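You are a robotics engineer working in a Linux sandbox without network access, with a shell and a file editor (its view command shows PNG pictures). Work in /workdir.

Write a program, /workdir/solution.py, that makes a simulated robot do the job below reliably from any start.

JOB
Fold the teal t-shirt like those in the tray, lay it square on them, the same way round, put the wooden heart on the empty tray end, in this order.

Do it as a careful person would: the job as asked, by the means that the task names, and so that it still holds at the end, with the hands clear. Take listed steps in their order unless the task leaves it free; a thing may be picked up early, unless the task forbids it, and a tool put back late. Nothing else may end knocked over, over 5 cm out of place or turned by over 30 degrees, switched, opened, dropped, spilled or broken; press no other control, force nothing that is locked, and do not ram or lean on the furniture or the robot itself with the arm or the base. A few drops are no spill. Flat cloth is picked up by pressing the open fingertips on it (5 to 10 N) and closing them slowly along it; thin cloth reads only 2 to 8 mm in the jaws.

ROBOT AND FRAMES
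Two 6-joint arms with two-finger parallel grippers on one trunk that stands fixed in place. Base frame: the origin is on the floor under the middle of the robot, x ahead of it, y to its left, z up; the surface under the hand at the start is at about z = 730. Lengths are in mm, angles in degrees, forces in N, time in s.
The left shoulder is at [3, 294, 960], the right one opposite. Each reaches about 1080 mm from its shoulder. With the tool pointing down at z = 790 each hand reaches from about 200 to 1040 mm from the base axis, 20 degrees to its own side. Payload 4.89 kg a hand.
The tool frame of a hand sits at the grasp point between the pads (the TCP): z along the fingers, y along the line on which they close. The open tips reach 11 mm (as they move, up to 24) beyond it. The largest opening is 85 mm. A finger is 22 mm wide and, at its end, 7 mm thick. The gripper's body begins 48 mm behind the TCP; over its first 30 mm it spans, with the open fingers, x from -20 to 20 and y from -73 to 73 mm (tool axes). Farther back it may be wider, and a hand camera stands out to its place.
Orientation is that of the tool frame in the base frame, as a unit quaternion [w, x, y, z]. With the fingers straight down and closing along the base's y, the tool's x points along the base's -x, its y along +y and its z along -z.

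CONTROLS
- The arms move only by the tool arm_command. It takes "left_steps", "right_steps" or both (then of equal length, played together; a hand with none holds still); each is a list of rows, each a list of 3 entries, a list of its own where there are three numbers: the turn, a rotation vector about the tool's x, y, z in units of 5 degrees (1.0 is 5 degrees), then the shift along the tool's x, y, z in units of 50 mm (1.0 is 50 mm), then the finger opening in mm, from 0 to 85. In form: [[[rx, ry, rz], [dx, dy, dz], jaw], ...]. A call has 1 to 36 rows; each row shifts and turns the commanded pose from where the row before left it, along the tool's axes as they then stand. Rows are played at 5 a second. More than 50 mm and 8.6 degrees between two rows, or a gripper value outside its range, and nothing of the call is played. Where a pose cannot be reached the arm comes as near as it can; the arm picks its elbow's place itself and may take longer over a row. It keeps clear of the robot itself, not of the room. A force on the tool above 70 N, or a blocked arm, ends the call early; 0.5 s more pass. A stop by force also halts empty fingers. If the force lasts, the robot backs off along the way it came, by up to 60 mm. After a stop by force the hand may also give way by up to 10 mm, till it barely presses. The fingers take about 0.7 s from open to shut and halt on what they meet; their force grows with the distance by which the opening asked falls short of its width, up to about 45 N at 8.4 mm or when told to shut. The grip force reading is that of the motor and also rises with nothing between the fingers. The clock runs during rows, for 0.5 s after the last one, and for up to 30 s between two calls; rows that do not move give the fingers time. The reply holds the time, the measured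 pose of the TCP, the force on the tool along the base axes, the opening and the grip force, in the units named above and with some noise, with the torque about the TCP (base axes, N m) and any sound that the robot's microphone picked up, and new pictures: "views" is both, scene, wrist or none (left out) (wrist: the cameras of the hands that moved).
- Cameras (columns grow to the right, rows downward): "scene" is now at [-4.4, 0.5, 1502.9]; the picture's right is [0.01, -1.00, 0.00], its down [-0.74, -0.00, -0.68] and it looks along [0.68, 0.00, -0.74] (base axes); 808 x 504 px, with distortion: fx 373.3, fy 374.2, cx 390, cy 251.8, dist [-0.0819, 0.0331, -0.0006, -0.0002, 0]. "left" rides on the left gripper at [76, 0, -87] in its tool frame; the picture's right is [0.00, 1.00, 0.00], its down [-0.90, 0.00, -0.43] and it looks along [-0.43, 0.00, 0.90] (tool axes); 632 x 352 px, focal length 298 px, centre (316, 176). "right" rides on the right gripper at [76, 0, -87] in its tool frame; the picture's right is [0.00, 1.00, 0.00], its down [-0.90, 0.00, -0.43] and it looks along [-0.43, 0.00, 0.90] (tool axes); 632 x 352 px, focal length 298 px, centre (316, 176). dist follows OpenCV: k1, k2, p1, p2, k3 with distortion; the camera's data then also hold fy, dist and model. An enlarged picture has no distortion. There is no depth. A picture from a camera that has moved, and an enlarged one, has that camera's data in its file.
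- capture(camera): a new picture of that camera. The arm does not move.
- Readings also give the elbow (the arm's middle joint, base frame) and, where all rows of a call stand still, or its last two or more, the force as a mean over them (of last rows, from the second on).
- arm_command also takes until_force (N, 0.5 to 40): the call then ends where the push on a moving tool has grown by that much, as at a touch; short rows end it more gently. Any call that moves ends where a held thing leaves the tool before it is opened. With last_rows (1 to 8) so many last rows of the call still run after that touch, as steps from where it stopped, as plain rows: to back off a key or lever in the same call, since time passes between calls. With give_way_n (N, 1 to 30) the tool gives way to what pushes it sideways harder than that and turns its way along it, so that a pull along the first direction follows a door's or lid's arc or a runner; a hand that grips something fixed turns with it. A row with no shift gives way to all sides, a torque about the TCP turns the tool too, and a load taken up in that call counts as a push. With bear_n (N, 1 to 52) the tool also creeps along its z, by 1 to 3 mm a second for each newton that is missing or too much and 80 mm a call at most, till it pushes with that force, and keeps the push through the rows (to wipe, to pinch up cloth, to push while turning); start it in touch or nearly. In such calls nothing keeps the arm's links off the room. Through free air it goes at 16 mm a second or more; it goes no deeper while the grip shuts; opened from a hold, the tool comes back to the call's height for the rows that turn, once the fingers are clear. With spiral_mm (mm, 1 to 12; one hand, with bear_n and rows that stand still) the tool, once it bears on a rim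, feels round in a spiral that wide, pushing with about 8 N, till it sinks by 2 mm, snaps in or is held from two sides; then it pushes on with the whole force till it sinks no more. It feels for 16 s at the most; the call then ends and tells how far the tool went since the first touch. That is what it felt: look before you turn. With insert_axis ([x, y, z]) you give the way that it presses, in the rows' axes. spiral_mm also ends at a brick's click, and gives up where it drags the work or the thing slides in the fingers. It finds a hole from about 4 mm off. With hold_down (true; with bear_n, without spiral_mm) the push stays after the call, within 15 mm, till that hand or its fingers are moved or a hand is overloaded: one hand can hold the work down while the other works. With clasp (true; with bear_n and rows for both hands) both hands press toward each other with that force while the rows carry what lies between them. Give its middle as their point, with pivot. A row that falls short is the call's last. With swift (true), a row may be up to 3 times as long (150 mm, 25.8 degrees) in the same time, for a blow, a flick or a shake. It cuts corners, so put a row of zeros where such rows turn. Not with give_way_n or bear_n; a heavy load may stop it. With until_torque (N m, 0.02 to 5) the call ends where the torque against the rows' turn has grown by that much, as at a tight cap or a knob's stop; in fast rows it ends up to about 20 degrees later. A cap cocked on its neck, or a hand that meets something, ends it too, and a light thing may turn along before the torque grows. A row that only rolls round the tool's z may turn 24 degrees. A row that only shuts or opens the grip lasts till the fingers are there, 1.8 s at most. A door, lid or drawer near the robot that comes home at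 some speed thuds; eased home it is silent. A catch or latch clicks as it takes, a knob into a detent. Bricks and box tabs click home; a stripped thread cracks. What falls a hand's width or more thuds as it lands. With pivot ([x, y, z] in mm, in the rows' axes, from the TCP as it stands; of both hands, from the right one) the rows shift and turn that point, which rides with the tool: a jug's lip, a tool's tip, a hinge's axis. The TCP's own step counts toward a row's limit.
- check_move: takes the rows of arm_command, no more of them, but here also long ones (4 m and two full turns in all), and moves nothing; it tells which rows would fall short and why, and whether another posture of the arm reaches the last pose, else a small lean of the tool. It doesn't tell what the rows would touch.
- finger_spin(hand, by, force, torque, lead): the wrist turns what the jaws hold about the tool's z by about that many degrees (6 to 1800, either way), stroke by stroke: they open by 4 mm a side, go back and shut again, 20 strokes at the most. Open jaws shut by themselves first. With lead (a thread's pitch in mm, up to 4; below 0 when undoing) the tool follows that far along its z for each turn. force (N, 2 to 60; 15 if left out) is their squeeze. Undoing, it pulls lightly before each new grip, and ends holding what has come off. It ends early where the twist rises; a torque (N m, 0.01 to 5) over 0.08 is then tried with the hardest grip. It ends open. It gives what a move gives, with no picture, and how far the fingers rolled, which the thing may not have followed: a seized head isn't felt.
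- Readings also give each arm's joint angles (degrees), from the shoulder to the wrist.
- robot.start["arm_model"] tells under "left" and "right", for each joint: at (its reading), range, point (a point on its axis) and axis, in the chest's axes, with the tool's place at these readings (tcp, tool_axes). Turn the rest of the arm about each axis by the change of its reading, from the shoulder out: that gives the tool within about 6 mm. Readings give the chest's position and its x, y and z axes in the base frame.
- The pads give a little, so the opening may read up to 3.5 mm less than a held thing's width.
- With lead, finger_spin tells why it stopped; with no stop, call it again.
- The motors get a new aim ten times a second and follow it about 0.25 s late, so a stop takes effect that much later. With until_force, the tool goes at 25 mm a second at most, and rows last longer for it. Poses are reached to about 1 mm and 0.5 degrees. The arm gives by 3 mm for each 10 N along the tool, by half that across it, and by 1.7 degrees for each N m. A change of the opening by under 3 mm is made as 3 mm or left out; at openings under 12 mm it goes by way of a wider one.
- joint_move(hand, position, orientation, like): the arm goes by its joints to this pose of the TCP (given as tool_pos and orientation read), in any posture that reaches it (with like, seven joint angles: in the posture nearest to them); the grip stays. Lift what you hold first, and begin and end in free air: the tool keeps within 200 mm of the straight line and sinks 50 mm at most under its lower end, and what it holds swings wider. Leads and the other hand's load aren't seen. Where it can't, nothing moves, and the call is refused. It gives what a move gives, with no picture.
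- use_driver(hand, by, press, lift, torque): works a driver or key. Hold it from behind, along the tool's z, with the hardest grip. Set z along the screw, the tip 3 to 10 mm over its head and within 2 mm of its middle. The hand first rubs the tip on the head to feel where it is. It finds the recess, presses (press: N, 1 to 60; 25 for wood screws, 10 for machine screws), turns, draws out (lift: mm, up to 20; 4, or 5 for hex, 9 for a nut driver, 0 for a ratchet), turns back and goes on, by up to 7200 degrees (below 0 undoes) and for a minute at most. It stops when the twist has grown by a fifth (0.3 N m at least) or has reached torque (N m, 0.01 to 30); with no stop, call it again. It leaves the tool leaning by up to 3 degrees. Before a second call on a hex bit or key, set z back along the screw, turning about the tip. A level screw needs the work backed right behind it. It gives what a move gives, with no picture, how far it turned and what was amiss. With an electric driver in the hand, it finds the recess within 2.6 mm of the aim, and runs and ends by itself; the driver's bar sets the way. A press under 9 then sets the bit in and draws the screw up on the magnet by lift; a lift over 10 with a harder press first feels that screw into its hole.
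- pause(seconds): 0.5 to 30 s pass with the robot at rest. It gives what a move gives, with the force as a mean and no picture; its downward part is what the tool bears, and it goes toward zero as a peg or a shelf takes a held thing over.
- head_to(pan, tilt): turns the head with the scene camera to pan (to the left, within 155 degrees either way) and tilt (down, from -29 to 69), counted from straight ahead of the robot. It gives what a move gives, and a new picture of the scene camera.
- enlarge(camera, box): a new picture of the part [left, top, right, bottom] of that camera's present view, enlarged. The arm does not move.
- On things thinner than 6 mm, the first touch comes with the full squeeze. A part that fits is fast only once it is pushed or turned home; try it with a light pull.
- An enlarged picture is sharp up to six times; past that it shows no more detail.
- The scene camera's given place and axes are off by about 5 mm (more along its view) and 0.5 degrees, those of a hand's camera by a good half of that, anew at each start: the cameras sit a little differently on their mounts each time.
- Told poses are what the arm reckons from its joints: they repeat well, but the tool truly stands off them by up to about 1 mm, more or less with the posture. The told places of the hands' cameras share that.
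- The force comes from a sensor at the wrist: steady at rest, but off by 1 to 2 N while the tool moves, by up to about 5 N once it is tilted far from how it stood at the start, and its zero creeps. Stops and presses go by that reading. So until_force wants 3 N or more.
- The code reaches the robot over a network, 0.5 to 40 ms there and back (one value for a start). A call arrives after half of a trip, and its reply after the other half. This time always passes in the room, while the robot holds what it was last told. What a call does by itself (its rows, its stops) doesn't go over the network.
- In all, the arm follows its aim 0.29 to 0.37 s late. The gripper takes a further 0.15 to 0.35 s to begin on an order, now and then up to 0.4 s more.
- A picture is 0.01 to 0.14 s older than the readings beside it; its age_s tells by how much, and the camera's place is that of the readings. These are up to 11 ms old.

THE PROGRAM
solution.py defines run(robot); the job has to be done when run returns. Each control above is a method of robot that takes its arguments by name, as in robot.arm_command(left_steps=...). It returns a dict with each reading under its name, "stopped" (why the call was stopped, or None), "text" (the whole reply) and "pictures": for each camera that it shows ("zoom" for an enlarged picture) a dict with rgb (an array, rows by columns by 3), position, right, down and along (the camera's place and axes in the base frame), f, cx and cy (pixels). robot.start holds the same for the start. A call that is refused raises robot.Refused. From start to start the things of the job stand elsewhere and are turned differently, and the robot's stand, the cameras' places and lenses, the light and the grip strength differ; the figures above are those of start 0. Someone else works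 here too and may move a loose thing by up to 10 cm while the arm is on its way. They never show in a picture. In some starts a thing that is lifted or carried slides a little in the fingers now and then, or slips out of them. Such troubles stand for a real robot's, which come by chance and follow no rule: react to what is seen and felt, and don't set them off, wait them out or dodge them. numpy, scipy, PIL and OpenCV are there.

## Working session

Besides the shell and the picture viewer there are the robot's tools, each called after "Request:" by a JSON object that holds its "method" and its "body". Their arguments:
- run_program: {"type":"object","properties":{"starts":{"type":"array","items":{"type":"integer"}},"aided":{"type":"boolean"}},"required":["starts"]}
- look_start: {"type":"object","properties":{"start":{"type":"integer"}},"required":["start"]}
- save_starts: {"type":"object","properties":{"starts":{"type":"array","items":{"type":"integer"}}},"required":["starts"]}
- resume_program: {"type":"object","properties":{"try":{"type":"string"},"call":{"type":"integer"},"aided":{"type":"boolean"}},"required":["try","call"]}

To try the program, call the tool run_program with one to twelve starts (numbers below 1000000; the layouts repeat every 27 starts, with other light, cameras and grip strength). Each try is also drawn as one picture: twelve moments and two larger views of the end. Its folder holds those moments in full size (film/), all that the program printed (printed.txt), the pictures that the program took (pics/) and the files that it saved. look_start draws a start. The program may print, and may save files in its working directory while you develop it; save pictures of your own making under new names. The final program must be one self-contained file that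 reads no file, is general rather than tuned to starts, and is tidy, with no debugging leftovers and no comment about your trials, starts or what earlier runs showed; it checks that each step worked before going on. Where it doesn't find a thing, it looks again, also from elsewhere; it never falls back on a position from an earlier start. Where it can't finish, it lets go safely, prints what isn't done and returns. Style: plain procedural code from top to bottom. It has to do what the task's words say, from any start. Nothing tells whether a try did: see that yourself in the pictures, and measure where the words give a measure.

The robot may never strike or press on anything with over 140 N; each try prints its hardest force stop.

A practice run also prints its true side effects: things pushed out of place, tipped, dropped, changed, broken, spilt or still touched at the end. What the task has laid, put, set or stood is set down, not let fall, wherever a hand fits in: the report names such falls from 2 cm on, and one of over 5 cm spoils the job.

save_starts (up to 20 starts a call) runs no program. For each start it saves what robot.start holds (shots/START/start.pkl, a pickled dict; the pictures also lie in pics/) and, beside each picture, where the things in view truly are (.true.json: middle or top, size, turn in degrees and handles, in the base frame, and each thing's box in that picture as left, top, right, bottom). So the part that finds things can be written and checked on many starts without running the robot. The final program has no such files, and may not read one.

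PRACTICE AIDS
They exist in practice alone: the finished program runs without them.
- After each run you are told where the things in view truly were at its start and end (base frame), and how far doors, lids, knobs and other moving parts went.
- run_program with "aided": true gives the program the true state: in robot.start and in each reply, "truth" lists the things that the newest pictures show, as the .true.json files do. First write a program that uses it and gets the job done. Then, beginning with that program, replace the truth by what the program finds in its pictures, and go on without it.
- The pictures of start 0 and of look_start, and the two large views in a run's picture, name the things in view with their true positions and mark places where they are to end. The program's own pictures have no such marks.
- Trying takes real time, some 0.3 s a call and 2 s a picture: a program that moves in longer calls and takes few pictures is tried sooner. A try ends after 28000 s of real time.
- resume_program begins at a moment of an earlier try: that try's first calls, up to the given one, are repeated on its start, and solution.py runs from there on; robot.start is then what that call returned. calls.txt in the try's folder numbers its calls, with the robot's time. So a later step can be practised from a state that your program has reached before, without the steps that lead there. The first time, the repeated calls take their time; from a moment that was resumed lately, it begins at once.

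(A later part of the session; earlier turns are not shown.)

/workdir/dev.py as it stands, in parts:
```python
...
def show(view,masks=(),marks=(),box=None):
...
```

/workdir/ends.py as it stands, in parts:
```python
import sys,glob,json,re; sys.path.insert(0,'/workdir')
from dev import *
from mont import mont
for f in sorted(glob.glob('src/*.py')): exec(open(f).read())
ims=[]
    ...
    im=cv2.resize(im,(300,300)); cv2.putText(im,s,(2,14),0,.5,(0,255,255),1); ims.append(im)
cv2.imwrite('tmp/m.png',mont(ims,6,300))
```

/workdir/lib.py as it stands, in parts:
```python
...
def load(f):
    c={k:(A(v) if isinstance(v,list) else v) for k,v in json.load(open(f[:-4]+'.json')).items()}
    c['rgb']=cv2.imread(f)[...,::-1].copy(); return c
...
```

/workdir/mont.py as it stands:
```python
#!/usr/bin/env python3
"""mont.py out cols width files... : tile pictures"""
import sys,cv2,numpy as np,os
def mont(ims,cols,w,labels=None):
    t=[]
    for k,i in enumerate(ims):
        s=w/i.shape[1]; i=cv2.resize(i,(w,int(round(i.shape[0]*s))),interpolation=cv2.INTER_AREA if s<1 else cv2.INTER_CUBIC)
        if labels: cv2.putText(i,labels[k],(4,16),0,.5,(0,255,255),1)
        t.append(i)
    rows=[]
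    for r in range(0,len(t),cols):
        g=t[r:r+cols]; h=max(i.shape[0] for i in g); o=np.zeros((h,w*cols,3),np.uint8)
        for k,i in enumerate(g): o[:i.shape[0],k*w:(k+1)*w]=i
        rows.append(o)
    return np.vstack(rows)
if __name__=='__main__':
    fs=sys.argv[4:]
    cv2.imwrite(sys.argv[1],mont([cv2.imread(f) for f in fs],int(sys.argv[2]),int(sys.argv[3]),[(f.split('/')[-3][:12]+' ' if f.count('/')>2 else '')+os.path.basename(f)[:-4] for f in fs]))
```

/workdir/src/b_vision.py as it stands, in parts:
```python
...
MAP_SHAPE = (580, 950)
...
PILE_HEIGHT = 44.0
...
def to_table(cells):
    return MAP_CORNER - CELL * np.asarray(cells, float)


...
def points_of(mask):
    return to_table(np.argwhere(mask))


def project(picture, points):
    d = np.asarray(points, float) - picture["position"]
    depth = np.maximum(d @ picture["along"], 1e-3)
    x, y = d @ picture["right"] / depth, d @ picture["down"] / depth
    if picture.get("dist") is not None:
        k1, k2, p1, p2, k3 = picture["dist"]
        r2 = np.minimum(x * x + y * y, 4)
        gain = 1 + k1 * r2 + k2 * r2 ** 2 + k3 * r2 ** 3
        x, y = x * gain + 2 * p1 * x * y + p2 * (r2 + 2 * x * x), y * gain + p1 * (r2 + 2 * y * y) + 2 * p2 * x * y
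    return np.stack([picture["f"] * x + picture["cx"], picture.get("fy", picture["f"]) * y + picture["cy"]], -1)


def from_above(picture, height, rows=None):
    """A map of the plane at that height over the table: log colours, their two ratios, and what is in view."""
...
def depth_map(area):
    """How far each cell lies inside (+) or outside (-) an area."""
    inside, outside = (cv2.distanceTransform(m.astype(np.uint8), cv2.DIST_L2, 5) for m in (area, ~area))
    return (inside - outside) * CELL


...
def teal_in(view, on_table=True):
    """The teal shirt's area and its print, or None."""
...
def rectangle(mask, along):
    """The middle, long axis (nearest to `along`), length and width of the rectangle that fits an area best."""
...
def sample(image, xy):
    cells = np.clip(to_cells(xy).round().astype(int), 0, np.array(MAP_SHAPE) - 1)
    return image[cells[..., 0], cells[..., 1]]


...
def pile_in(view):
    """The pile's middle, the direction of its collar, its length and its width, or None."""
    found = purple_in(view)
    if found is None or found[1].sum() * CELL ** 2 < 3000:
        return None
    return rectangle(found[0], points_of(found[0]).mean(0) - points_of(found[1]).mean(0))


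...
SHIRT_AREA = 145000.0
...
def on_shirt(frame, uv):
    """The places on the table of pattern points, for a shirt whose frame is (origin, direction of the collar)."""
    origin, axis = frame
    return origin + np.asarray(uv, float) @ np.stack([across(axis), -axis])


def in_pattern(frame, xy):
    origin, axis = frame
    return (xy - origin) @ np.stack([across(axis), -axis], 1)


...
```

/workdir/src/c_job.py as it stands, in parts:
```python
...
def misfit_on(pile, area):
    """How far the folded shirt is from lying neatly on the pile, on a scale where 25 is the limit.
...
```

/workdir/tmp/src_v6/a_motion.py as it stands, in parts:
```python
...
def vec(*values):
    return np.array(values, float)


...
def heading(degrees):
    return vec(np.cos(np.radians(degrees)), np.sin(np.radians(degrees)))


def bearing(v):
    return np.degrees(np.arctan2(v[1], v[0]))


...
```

Request:
{"method": "run_program", "body": {"starts": [1009,1012,1000,1002,1004,1007,1008,1017,1018,1021,1024,1025]}}

```text
start 1009: the program ran to its end; ended at 320 s after 186 calls; force stops 0; side effects: none; picture: runs/026_start1009/film.png
truly, at the start (base frame, mm): teal t-shirt middle [743.0, -332.0, 763.0], its own corners (two of the hem, then the upper outer ends) [[650.0, -314.0, 732.0], [803.0, -226.0, 735.0], [804.0, -301.0, 731.0], [724.0, -343.0, 731.0]], the middle of its top edge [810.0, -323.0, 732.0], 18% lying open; wooden heart middle [953.0, -296.0, 739.0], turned -143.0 degrees; empty tray end top [784.0, 414.0, 734.0], turned -86.0 degrees
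truly, at the end (base frame, mm): teal t-shirt middle [945.0, 422.0, 792.0], its own corners (two of the hem, then the upper outer ends) [[1026.0, 461.0, 786.0], [1023.0, 424.0, 787.0], [991.0, 399.0, 788.0], [944.0, 454.0, 786.0]], the middle of its top edge [1057.0, 452.0, 777.0], 27% lying open; wooden heart middle [786.0, 421.0, 743.0], turned -98.0 degrees; empty tray end top [782.0, 414.0, 734.0], turned -86.0 degrees
Done.

start 1012: the program ran to its end; ended at 332 s after 199 calls; force stops 0; side effects: none; picture: runs/026_start1012/film.png
truly, at the start (base frame, mm): teal t-shirt middle [576.0, -175.0, 763.0], its own corners (two of the hem, then the upper outer ends) [[501.0, -118.0, 732.0], [677.0, -107.0, 735.0], [645.0, -175.0, 731.0], [555.0, -177.0, 731.0]], the middle of its top edge [640.0, -196.0, 732.0], 18% lying open; wooden heart middle [749.0, -183.0, 739.0], turned 114.0 degrees; empty tray end top [528.0, 649.0, 734.0], turned -98.0 degrees; folded purple t-shirt middle [701.0, 622.0, 765.0], turned -96.0 degrees; folded yellow t-shirt middle [711.0, 619.0, 744.0], turned -99.0 degrees; gift tray middle [652.0, 633.0, 738.0], turned -98.0 degrees
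truly, at the end (base frame, mm): teal t-shirt middle [694.0, 631.0, 789.0], its own corners (two of the hem, then the upper outer ends) [[787.0, 679.0, 780.0], [750.0, 585.0, 785.0], [733.0, 589.0, 791.0], [731.0, 672.0, 789.0]], the middle of its top edge [817.0, 621.0, 775.0], 29% lying open; wooden heart middle [535.0, 657.0, 743.0], turned -158.0 degrees; empty tray end top [527.0, 654.0, 734.0], turned -97.0 degrees
truly, parts that move: ceiling light switch rocker turns from -7 (shut) to 7 (open) degrees: -7 at the start, -7 to -7 on the way, -7 at the end
Done.

start 1000: the program ran to its end; ended at 461 s after 261 calls; force stops 0; side effects: none; picture: runs/026_start1000/film.png
truly, at the start (base frame, mm): teal t-shirt middle [632.0, -300.0, 763.0], its own corners (two of the hem, then the upper outer ends) [[564.0, -234.0, 732.0], [740.0, -245.0, 735.0], [700.0, -308.0, 731.0], [610.0, -299.0, 731.0]], the middle of its top edge [692.0, -329.0, 732.0], 18% lying open; wooden heart middle [789.0, -288.0, 739.0], turned -173.0 degrees; empty tray end top [527.0, 434.0, 734.0], turned -103.0 degrees; folded purple t-shirt middle [697.0, 390.0, 765.0], turned -102.0 degrees; gift tray middle [649.0, 405.0, 738.0], turned -103.0 degrees; folded yellow t-shirt middle [706.0, 388.0, 744.0], turned -105.0 degrees
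truly, at the end (base frame, mm): teal t-shirt middle [687.0, 396.0, 791.0], its own corners (two of the hem, then the upper outer ends) [[777.0, 459.0, 782.0], [745.0, 345.0, 780.0], [709.0, 359.0, 790.0], [739.0, 434.0, 789.0]], the middle of its top edge [803.0, 380.0, 777.0], 28% lying open; wooden heart middle [526.0, 435.0, 743.0], turned -115.0 degrees; empty tray end top [524.0, 432.0, 734.0], turned -103.0 degrees
truly, parts that move: ceiling light switch rocker turns from -7 (shut) to 7 (open) degrees: -7 at the start, -7 to -7 on the way, -7 at the end
Trying again: the heart is not in the jaws
Done.

start 1002: the program ran to its end; ended at 348 s after 195 calls; force stops 0; side effects: none; picture: runs/026_start1002/film.png
truly, at the start (base frame, mm): teal t-shirt middle [708.0, -404.0, 763.0], its own corners (two of the hem, then the upper outer ends) [[650.0, -329.0, 732.0], [823.0, -365.0, 735.0], [775.0, -422.0, 731.0], [687.0, -400.0, 731.0]], the middle of its top edge [764.0, -441.0, 732.0], 18% lying open; wooden heart middle [912.0, -408.0, 739.0], turned 152.0 degrees; empty tray end top [674.0, 342.0, 734.0], turned -78.0 degrees
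truly, at the end (base frame, mm): teal t-shirt middle [834.0, 367.0, 791.0], its own corners (two of the hem, then the upper outer ends) [[894.0, 405.0, 782.0], [912.0, 357.0, 780.0], [887.0, 306.0, 792.0], [831.0, 416.0, 784.0]], the middle of its top edge [952.0, 397.0, 777.0], 28% lying open; wooden heart middle [677.0, 344.0, 743.0], turned -137.0 degrees; empty tray end top [673.0, 343.0, 734.0], turned -78.0 degrees
truly, parts that move: window handle turns from 0 (shut) to 90 (open) degrees: 0 at the start, 0 to 0 on the way, 0 at the end
Done.

start 1004: the program ran to its end; ended at 1079 s after 558 calls; force stops 0; side effects: none; picture: runs/026_start1004/film.png
truly, at the start (base frame, mm): teal t-shirt middle [662.0, -310.0, 763.0], its own corners (two of the hem, then the upper outer ends) [[594.0, -244.0, 732.0], [770.0, -254.0, 735.0], [730.0, -317.0, 731.0], [640.0, -309.0, 731.0]], the middle of its top edge [723.0, -338.0, 732.0], 18% lying open; wooden heart middle [887.0, -326.0, 739.0], turned -15.0 degrees; empty tray end top [631.0, 433.0, 734.0], turned -93.0 degrees; gift tray middle [755.0, 426.0, 738.0], turned -93.0 degrees
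truly, at the end (base frame, mm): teal t-shirt middle [807.0, 410.0, 789.0], its own corners (two of the hem, then the upper outer ends) [[885.0, 408.0, 796.0], [896.0, 376.0, 781.0], [855.0, 378.0, 791.0], [824.0, 461.0, 788.0]], the middle of its top edge [912.0, 404.0, 779.0], 27% lying open; wooden heart middle [638.0, 424.0, 743.0], turned 28.0 degrees; empty tray end top [635.0, 428.0, 734.0], turned -93.0 degrees
Trying again: a move was stopped: stopped in row 10 (right hand): the held thing left the tool; the commanded pose is now the measured one
Done.

start 1007: the program ran to its end; ended at 294 s after 172 calls; force stops 0; side effects: none; picture: runs/026_start1007/film.png
truly, at the start (base frame, mm): teal t-shirt middle [670.0, -368.0, 763.0], its own corners (two of the hem, then the upper outer ends) [[589.0, -319.0, 732.0], [763.0, -290.0, 735.0], [738.0, -360.0, 731.0], [649.0, -372.0, 731.0]], the middle of its top edge [736.0, -382.0, 732.0], 19% lying open; wooden heart middle [908.0, -304.0, 739.0], turned 133.0 degrees; empty tray end top [640.0, 382.0, 734.0], turned -92.0 degrees
truly, at the end (base frame, mm): teal t-shirt middle [793.0, 378.0, 790.0], its own corners (two of the hem, then the upper outer ends) [[888.0, 413.0, 782.0], [887.0, 353.0, 779.0], [797.0, 342.0, 784.0], [795.0, 434.0, 784.0]], the middle of its top edge [906.0, 387.0, 777.0], 25% lying open; wooden heart middle [641.0, 388.0, 743.0], turned -152.0 degrees; empty tray end top [638.0, 386.0, 734.0], turned -94.0 degrees
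truly, parts that move: ceiling light switch rocker turns from -7 (shut) to 7 (open) degrees: -7 at the start, -7 to -7 on the way, -7 at the end
Done.

start 1008: the program ran to its end; ended at 312 s after 186 calls; force stops 0; side effects: none; picture: runs/026_start1008/film.png
truly, at the start (base frame, mm): teal t-shirt middle [572.0, -428.0, 763.0], its own corners (two of the hem, then the upper outer ends) [[492.0, -378.0, 732.0], [666.0, -351.0, 735.0], [640.0, -421.0, 731.0], [551.0, -432.0, 731.0]], the middle of its top edge [638.0, -444.0, 732.0], 18% lying open; wooden heart middle [816.0, -322.0, 739.0], turned 22.0 degrees; empty tray end top [637.0, 329.0, 734.0], turned -69.0 degrees
truly, at the end (base frame, mm): teal t-shirt middle [790.0, 385.0, 791.0], its own corners (two of the hem, then the upper outer ends) [[859.0, 482.0, 786.0], [871.0, 385.0, 783.0], [855.0, 354.0, 793.0], [794.0, 442.0, 790.0]], the middle of its top edge [898.0, 430.0, 777.0], 27% lying open; wooden heart middle [647.0, 334.0, 743.0], turned 78.0 degrees; empty tray end top [637.0, 329.0, 734.0], turned -69.0 degrees
truly, parts that move: ceiling light switch rocker turns from -7 (shut) to 7 (open) degrees: -7 at the start, -7 to -7 on the way, -7 at the end
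Done.

start 1017: the program ran to its end; ended at 475 s after 263 calls; force stops 0; side effects: none; picture: runs/026_start1017/film.png
truly, at the start (base frame, mm): teal t-shirt middle [686.0, -274.0, 763.0], its own corners (two of the hem, then the upper outer ends) [[600.0, -234.0, 732.0], [771.0, -187.0, 735.0], [753.0, -260.0, 731.0], [665.0, -280.0, 731.0]], the middle of its top edge [753.0, -282.0, 732.0], 18% lying open; wooden heart middle [899.0, -314.0, 739.0], turned 36.0 degrees; empty tray end top [647.0, 524.0, 734.0], turned -107.0 degrees; folded purple t-shirt middle [813.0, 469.0, 765.0], turned -106.0 degrees; folded yellow t-shirt middle [823.0, 470.0, 744.0], turned -108.0 degrees; gift tray middle [767.0, 488.0, 738.0], turned -107.0 degrees
truly, at the end (base frame, mm): teal t-shirt middle [805.0, 466.0, 793.0], its own corners (two of the hem, then the upper outer ends) [[882.0, 469.0, 778.0], [856.0, 407.0, 784.0], [825.0, 424.0, 793.0], [850.0, 515.0, 801.0]], the middle of its top edge [914.0, 436.0, 777.0], 27% lying open; wooden heart middle [659.0, 512.0, 743.0], turned 58.0 degrees; empty tray end top [647.0, 522.0, 734.0], turned -107.0 degrees
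truly, parts that move: window handle turns from 0 (shut) to 90 (open) degrees: 0 at the start, 0 to 0 on the way, 0 at the end; ceiling light switch rocker turns from -7 (shut) to 7 (open) degrees: -7 at the start, -7 to -7 on the way, -7 at the end
Done.

start 1018: the program ran to its end; ended at 361 s after 206 calls; force stops 0; side effects: none; picture: runs/026_start1018/film.png
truly, at the start (base frame, mm): teal t-shirt middle [766.0, -310.0, 763.0], its own corners (two of the hem, then the upper outer ends) [[680.0, -271.0, 732.0], [850.0, -222.0, 735.0], [833.0, -295.0, 731.0], [745.0, -317.0, 731.0]], the middle of its top edge [833.0, -317.0, 732.0], 18% lying open; wooden heart middle [893.0, -224.0, 739.0], turned -5.0 degrees; empty tray end top [660.0, 449.0, 734.0], turned -71.0 degrees
truly, at the end (base frame, mm): teal t-shirt middle [814.0, 493.0, 792.0], its own corners (two of the hem, then the upper outer ends) [[879.0, 545.0, 782.0], [878.0, 483.0, 787.0], [838.0, 490.0, 788.0], [849.0, 574.0, 793.0]], the middle of its top edge [919.0, 548.0, 777.0], 28% lying open; wooden heart middle [664.0, 445.0, 743.0], turned 50.0 degrees; empty tray end top [660.0, 445.0, 734.0], turned -71.0 degrees
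truly, parts that move: ceiling light switch rocker turns from -7 (shut) to 7 (open) degrees: -7 at the start, -7 to -7 on the way, -7 at the end
Done.

start 1021: the program ran to its end; ended at 312 s after 186 calls; force stops 0; side effects: none; picture: runs/026_start1021/film.png
truly, at the start (base frame, mm): teal t-shirt middle [687.0, -240.0, 763.0], its own corners (two of the hem, then the upper outer ends) [[602.0, -197.0, 732.0], [774.0, -155.0, 735.0], [754.0, -227.0, 731.0], [666.0, -245.0, 731.0]], the middle of its top edge [753.0, -250.0, 732.0], 18% lying open; wooden heart middle [864.0, -274.0, 739.0], turned -29.0 degrees; empty tray end top [544.0, 433.0, 734.0], turned -78.0 degrees
truly, at the end (base frame, mm): teal t-shirt middle [705.0, 462.0, 792.0], its own corners (two of the hem, then the upper outer ends) [[779.0, 530.0, 784.0], [786.0, 441.0, 782.0], [734.0, 411.0, 792.0], [731.0, 497.0, 792.0]], the middle of its top edge [815.0, 494.0, 777.0], 28% lying open; wooden heart middle [543.0, 432.0, 743.0], turned 15.0 degrees; empty tray end top [543.0, 435.0, 734.0], turned -78.0 degrees
truly, parts that move: window handle turns from 0 (shut) to 90 (open) degrees: 0 at the start, 0 to 0 on the way, 0 at the end; ceiling light switch rocker turns from -7 (shut) to 7 (open) degrees: -7 at the start, -7 to -7 on the way, -7 at the end
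Done.

start 1024: the program ran to its end; ended at 353 s after 212 calls; force stops 0; side effects: none; picture: runs/026_start1024/film.png
truly, at the start (base frame, mm): teal t-shirt middle [548.0, -358.0, 763.0], its own corners (two of the hem, then the upper outer ends) [[485.0, -287.0, 732.0], [660.0, -311.0, 735.0], [615.0, -371.0, 731.0], [527.0, -355.0, 731.0]], the middle of its top edge [607.0, -391.0, 732.0], 18% lying open; wooden heart middle [742.0, -274.0, 739.0], turned -15.0 degrees; empty tray end top [505.0, 447.0, 734.0], turned -104.0 degrees
truly, at the end (base frame, mm): teal t-shirt middle [658.0, 403.0, 790.0], its own corners (two of the hem, then the upper outer ends) [[754.0, 419.0, 781.0], [730.0, 355.0, 783.0], [684.0, 344.0, 786.0], [699.0, 438.0, 795.0]], the middle of its top edge [771.0, 368.0, 777.0], 28% lying open; wooden heart middle [503.0, 446.0, 743.0], turned 16.0 degrees; empty tray end top [503.0, 448.0, 734.0], turned -104.0 degrees
truly, parts that move: ceiling light switch rocker turns from -7 (shut) to 7 (open) degrees: -7 at the start, -7 to -7 on the way, -7 at the end
Trying again: the heart is not in the jaws
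Done.

start 1025: the program ran to its end; ended at 675 s after 387 calls; force stops 0; side effects: none; picture: runs/026_start1025/film.png
truly, at the start (base frame, mm): teal t-shirt middle [615.0, -368.0, 763.0], its own corners (two of the hem, then the upper outer ends) [[540.0, -311.0, 732.0], [716.0, -300.0, 735.0], [684.0, -367.0, 731.0], [594.0, -369.0, 731.0]], the middle of its top edge [679.0, -389.0, 732.0], 18% lying open; wooden heart middle [934.0, -317.0, 739.0], turned -166.0 degrees; empty tray end top [740.0, 387.0, 734.0], turned -71.0 degrees
truly, at the end (base frame, mm): teal t-shirt middle [891.0, 436.0, 792.0], its own corners (two of the hem, then the upper outer ends) [[961.0, 502.0, 783.0], [963.0, 447.0, 794.0], [917.0, 407.0, 785.0], [929.0, 501.0, 796.0]], the middle of its top edge [1008.0, 463.0, 777.0], 26% lying open; wooden heart middle [741.0, 404.0, 743.0], turned -119.0 degrees; empty tray end top [740.0, 395.0, 734.0], turned -71.0 degrees
Trying again: the heart is not in the jaws
Trying again: the shirt does not lie neatly on the pile
Done.
```

```bash
cd /workdir; python3 ends.py 026; cp tmp/m.png tmp/ends26.png; cat > seq.py <<'E'
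import sys,glob; sys.path.insert(0,'/workdir')
from dev import *
from mont import mont
for f in sorted(glob.glob('src/*.py')): exec(open(f).read())
ims=[]
for d in sys.argv[3:]:
  for z in sorted(glob.glob('runs/%s/pics/*_zoom.png'%d)):
    v=from_above(lib.load(z),5); r=teal_in(v)
    if r is None: continue
    c=points_of(r[0]); m=(c.min(0)+c.max(0))/2; im=cv2.resize(show(v,r,(),(*m,330)),(260,260)).copy()
    cv2.putText(im,'%s %s a%.2f %d,%d'%(d[9:],z[-12:-9],r[0].sum()*4/SHIRT_AREA,*m),(2,14),0,.5,(0,255,255),1); ims.append(im)
cv2.imwrite('tmp/m.png',mont(ims,int(sys.argv[1]),int(sys.argv[2])))
E
mv seq.py zooms.py; python3 zooms.py 9 205 026_start1004
```

```text
1000 m17 219x179 yaw3 pile 205x170 off [ 5. -5.] runs/026_start1000/pics/247_left.png
1002 m15 220x168 yaw1 pile 205x170 off [-2. -0.] runs/026_start1002/pics/189_left.png
1004 m15 212x179 yaw-2 pile 209x174 off [ -4. -10.] runs/026_start1004/pics/549_left.png
1007 m16 210x171 yaw4 pile 207x174 off [7. 8.] runs/026_start1007/pics/165_left.png
1008 m11 214x174 yaw2 pile 207x173 off [ 6. -1.] runs/026_start1008/pics/175_left.png
1009 m18 214x166 yaw2 pile 208x172 off [ 3. -2.] runs/026_start1009/pics/177_left.png
1012 m14 220x185 yaw0 pile 207x173 off [ 8. -6.] runs/026_start1012/pics/191_left.png
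1017 m12 211x172 yaw0 pile 206x172 off [-2. -6.] runs/026_start1017/pics/263_left.png
1018 m15 218x173 yaw6 pile 205x173 off [ 3. -0.] runs/026_start1018/pics/199_left.png
1021 m9 211x175 yaw1 pile 207x172 off [-1. -1.] runs/026_start1021/pics/177_left.png
1024 m10 214x181 yaw2 pile 205x171 off [0. 0.] runs/026_start1024/pics/206_left.png
1025 m16 215x168 yaw-1 pile 207x172 off [-5.  5.] runs/026_start1025/pics/389_left.png
```

View /workdir/tmp/ends26.png

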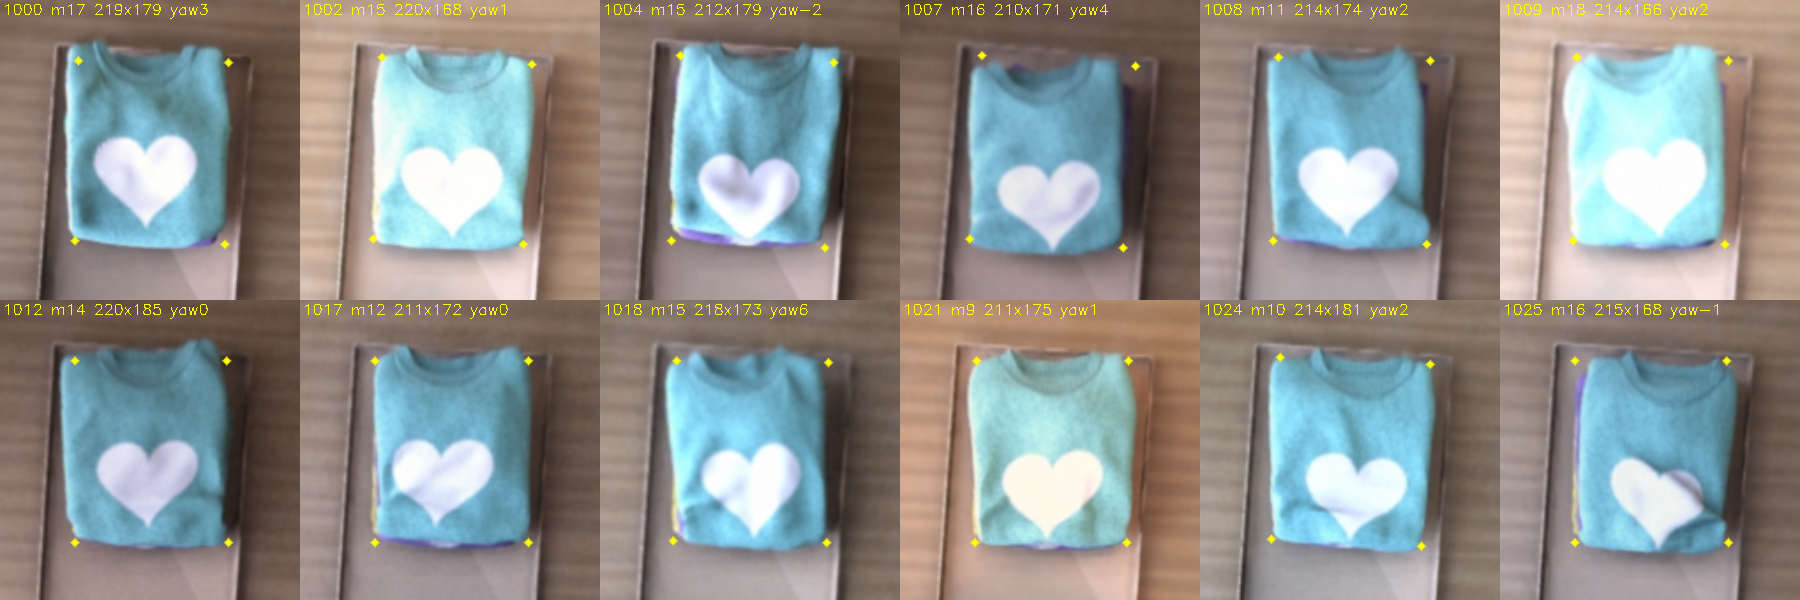

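View /workdir/tmp/m.png

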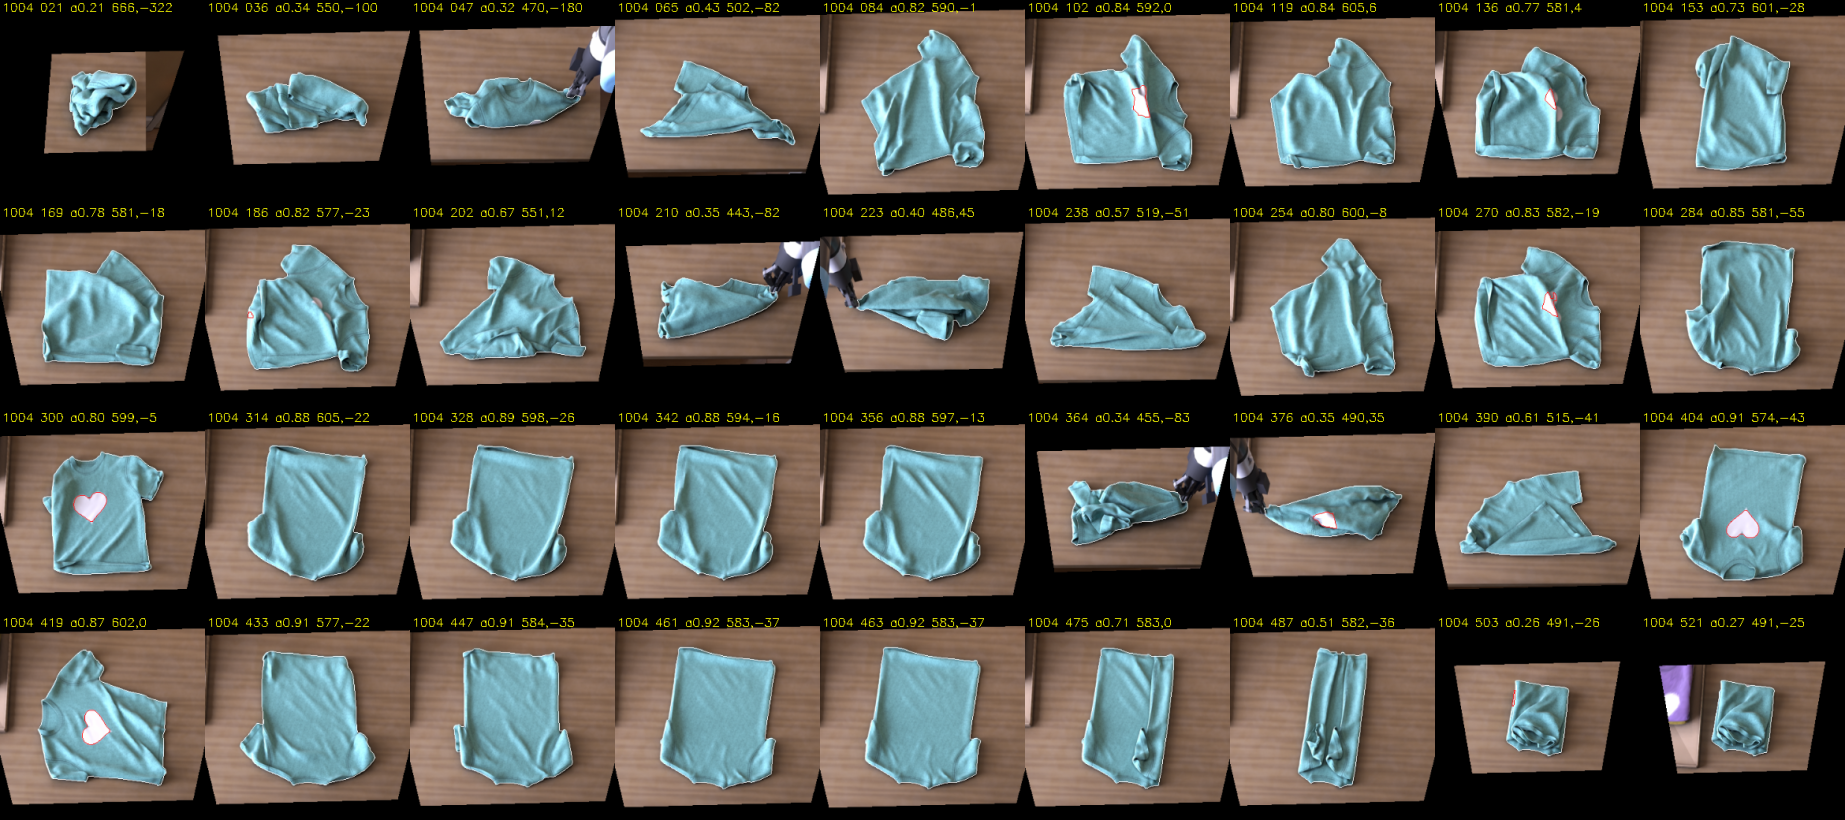

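```bash
cd /workdir; python3 zooms.py 9 205 026_start1025 026_start1000 026_start1017; cp tmp/m.png tmp/z.png; ls runs/026_start1025/pics | grep png | tail -n 42 | tr '\n' ' '; python3 mont.py tmp/m.png 4 470 $(ls runs/026_start1025/pics/*_left.png | tail -n 8) runs/026_start1025/film/1*.png $(ls runs/026_start1025/pics/*_scene.png | tail -n 1)
```

```text
272_right.png 284_scene.png 285_zoom.png 287_left.png 288_right.png 299_scene.png 300_zoom.png 302_left.png 303_right.png 314_scene.png 315_zoom.png 316_scene.png 317_zoom.png 319_left.png 320_right.png 328_scene.png 329_zoom.png 331_left.png 332_right.png 340_scene.png 341_zoom.png 343_left.png 344_right.png 347_left.png 348_right.png 357_scene.png 358_zoom.png 359_scene.png 361_left.png 371_left.png 373_left.png 375_scene.png 376_zoom.png 378_left.png 379_right.png 389_left.png 391_scene.png 393_right.png 404_left.png 407_left.png 418_left.png 421_left.png 
```

View /workdir/tmp/z.png

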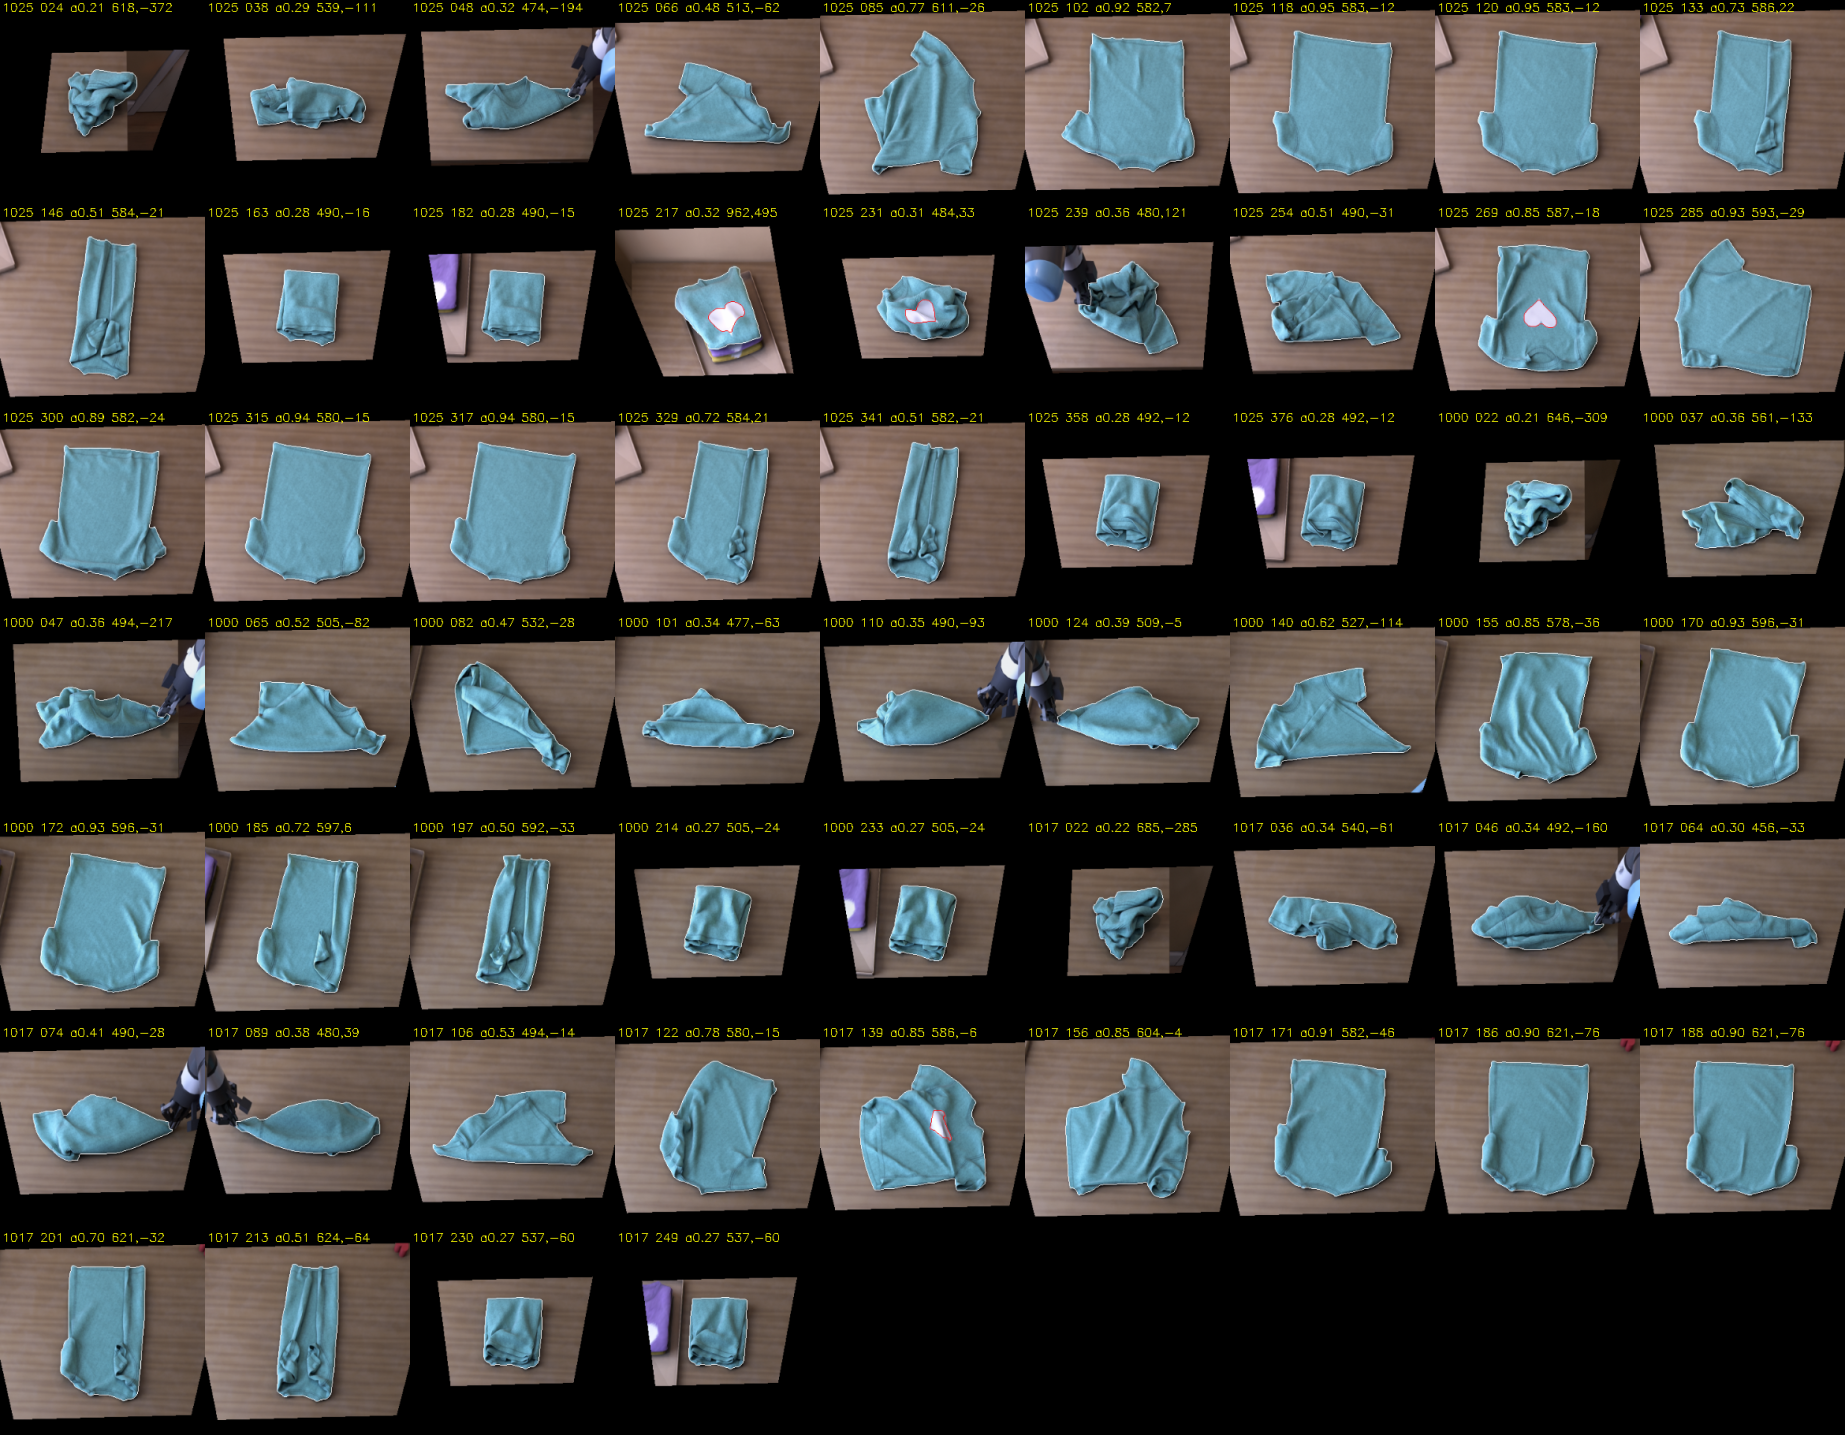

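View /workdir/tmp/m.png

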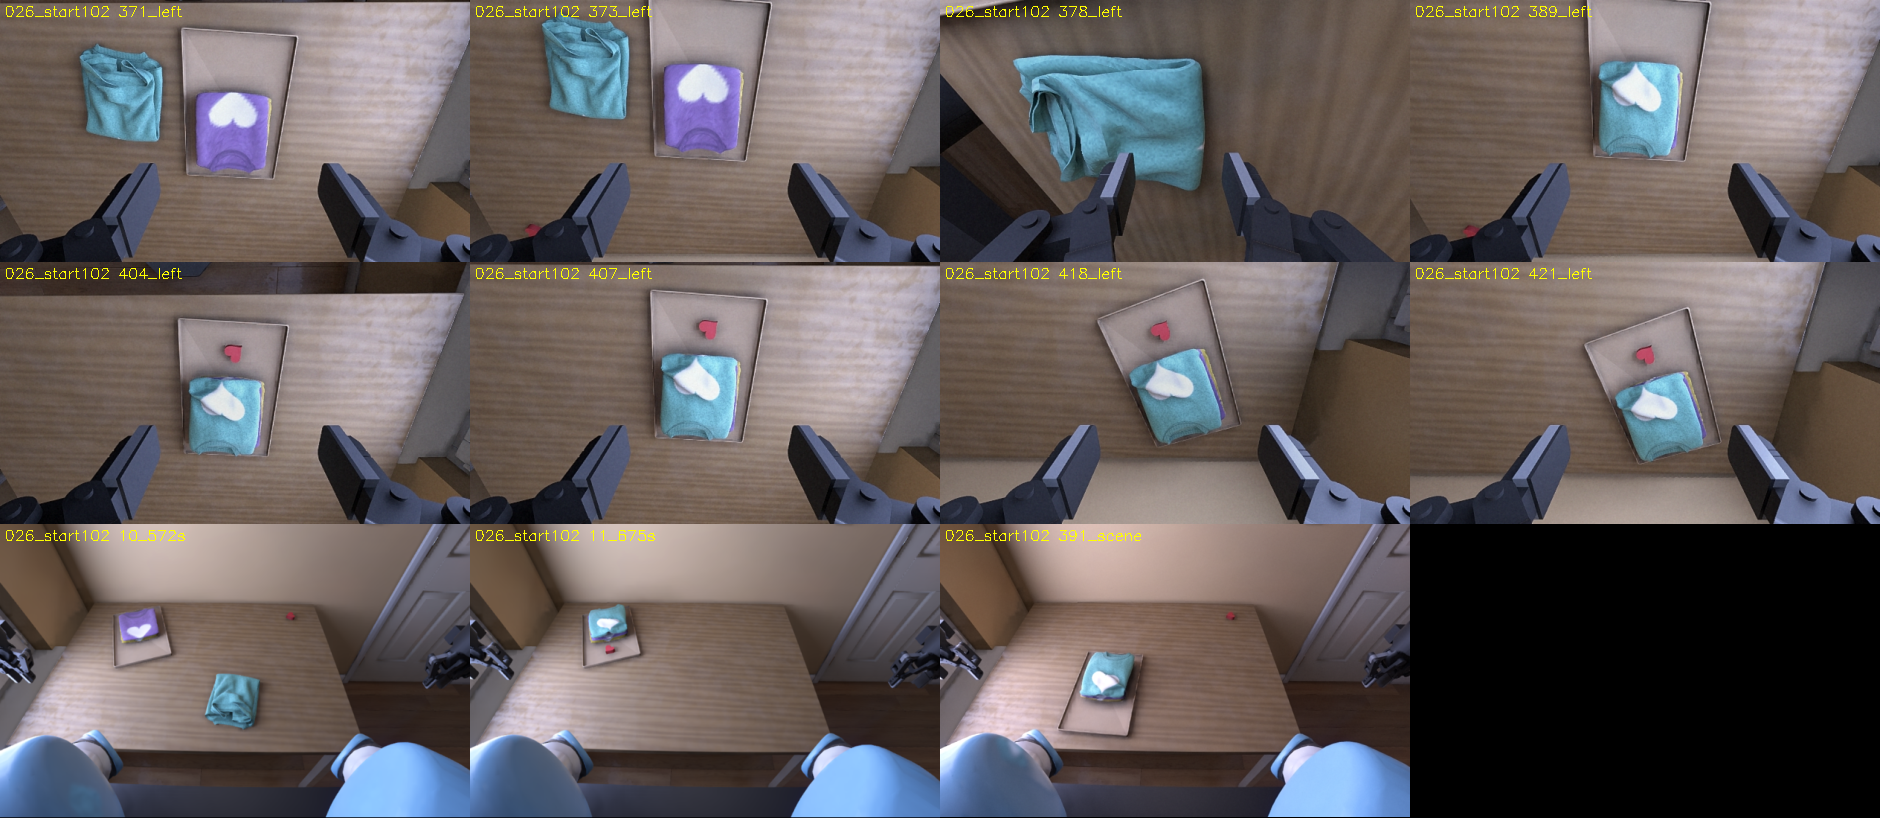

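```bash
cd /workdir; cat > tmp/t22.py <<'E'
import sys,glob,json,re,pickle; sys.path.insert(0,'/workdir')
from dev import *
from mont import mont
for f in sorted(glob.glob('src/*.py')): exec(open(f).read())
import os
if not os.path.exists('tmp/tops.pkl'):
  out=[]
  for d in sorted(glob.glob('runs/02[3-9]_*')):
    P=sorted(glob.glob(d+'/pics/*_left.png')); pile=None
    for p in P:
        if '000_' in p or json.load(open(p[:-3]+'json'))['position'][2]<1200: continue
        q=lib.load(p); pl=pile_in(from_above(q,PILE_HEIGHT)); v=from_above(q,PILE_HEIGHT+20); t=teal_in(v,False)
        if pl is not None and pl[2]>190 and pl[3]>160: pile=pl; pos=q['position']; continue
        if pile is not None and t is not None and np.linalg.norm(q['position']-pos)<8: out.append((p,pile))
  pickle.dump(out,open('tmp/tops.pkl','wb'))
R=[]
for p,pile in pickle.load(open('tmp/tops.pkl','rb')):
    v=from_above(lib.load(p),PILE_HEIGHT+20); a,w=teal_in(v,False)
    if w.sum()<300: continue
    r=rectangle(a,pile[1]); uv=in_pattern(r[:2],points_of(w)); c=uv.mean(0)
    best=0
    for ang in range(-12,13,3):
        f=(points_of(w).mean(0),heading(bearing(r[1])+ang)); m=in_pattern(f,points_of(w))*vec(-1,1); best=max(best,sample(w,on_shirt(f,m)).mean())
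    g=v['logs'][...,2].astype(np.float32); dark=cv2.morphologyEx(g,cv2.MORPH_BLACKHAT,np.ones((9,9),np.uint8))
    xy=to_table(np.moveaxis(np.indices(MAP_SHAPE),0,-1)); inner=(depth_map(a)>12)&((xy-r[0])@r[1]<35)
    cr=np.sort(dark[inner])[::-1][:100].mean()
    s='%s w%d s%.2f c%.2f m%.0f'%(p[14:].split('/')[0],w.sum()*4,best,cr,misfit_on(pile,a))
    im=cv2.resize(show(v,(),(),(*pile[0],150)),(260,260)).copy(); cv2.putText(im,s,(2,14),0,.5,(0,255,255),1); R.append((cr,im))
R.sort(key=lambda x:-x[0]); cv2.imwrite('tmp/m.png',mont([x[1] for x in R],9,210)); print(len(R))
E
python3 tmp/t22.py
```

```text
63
```

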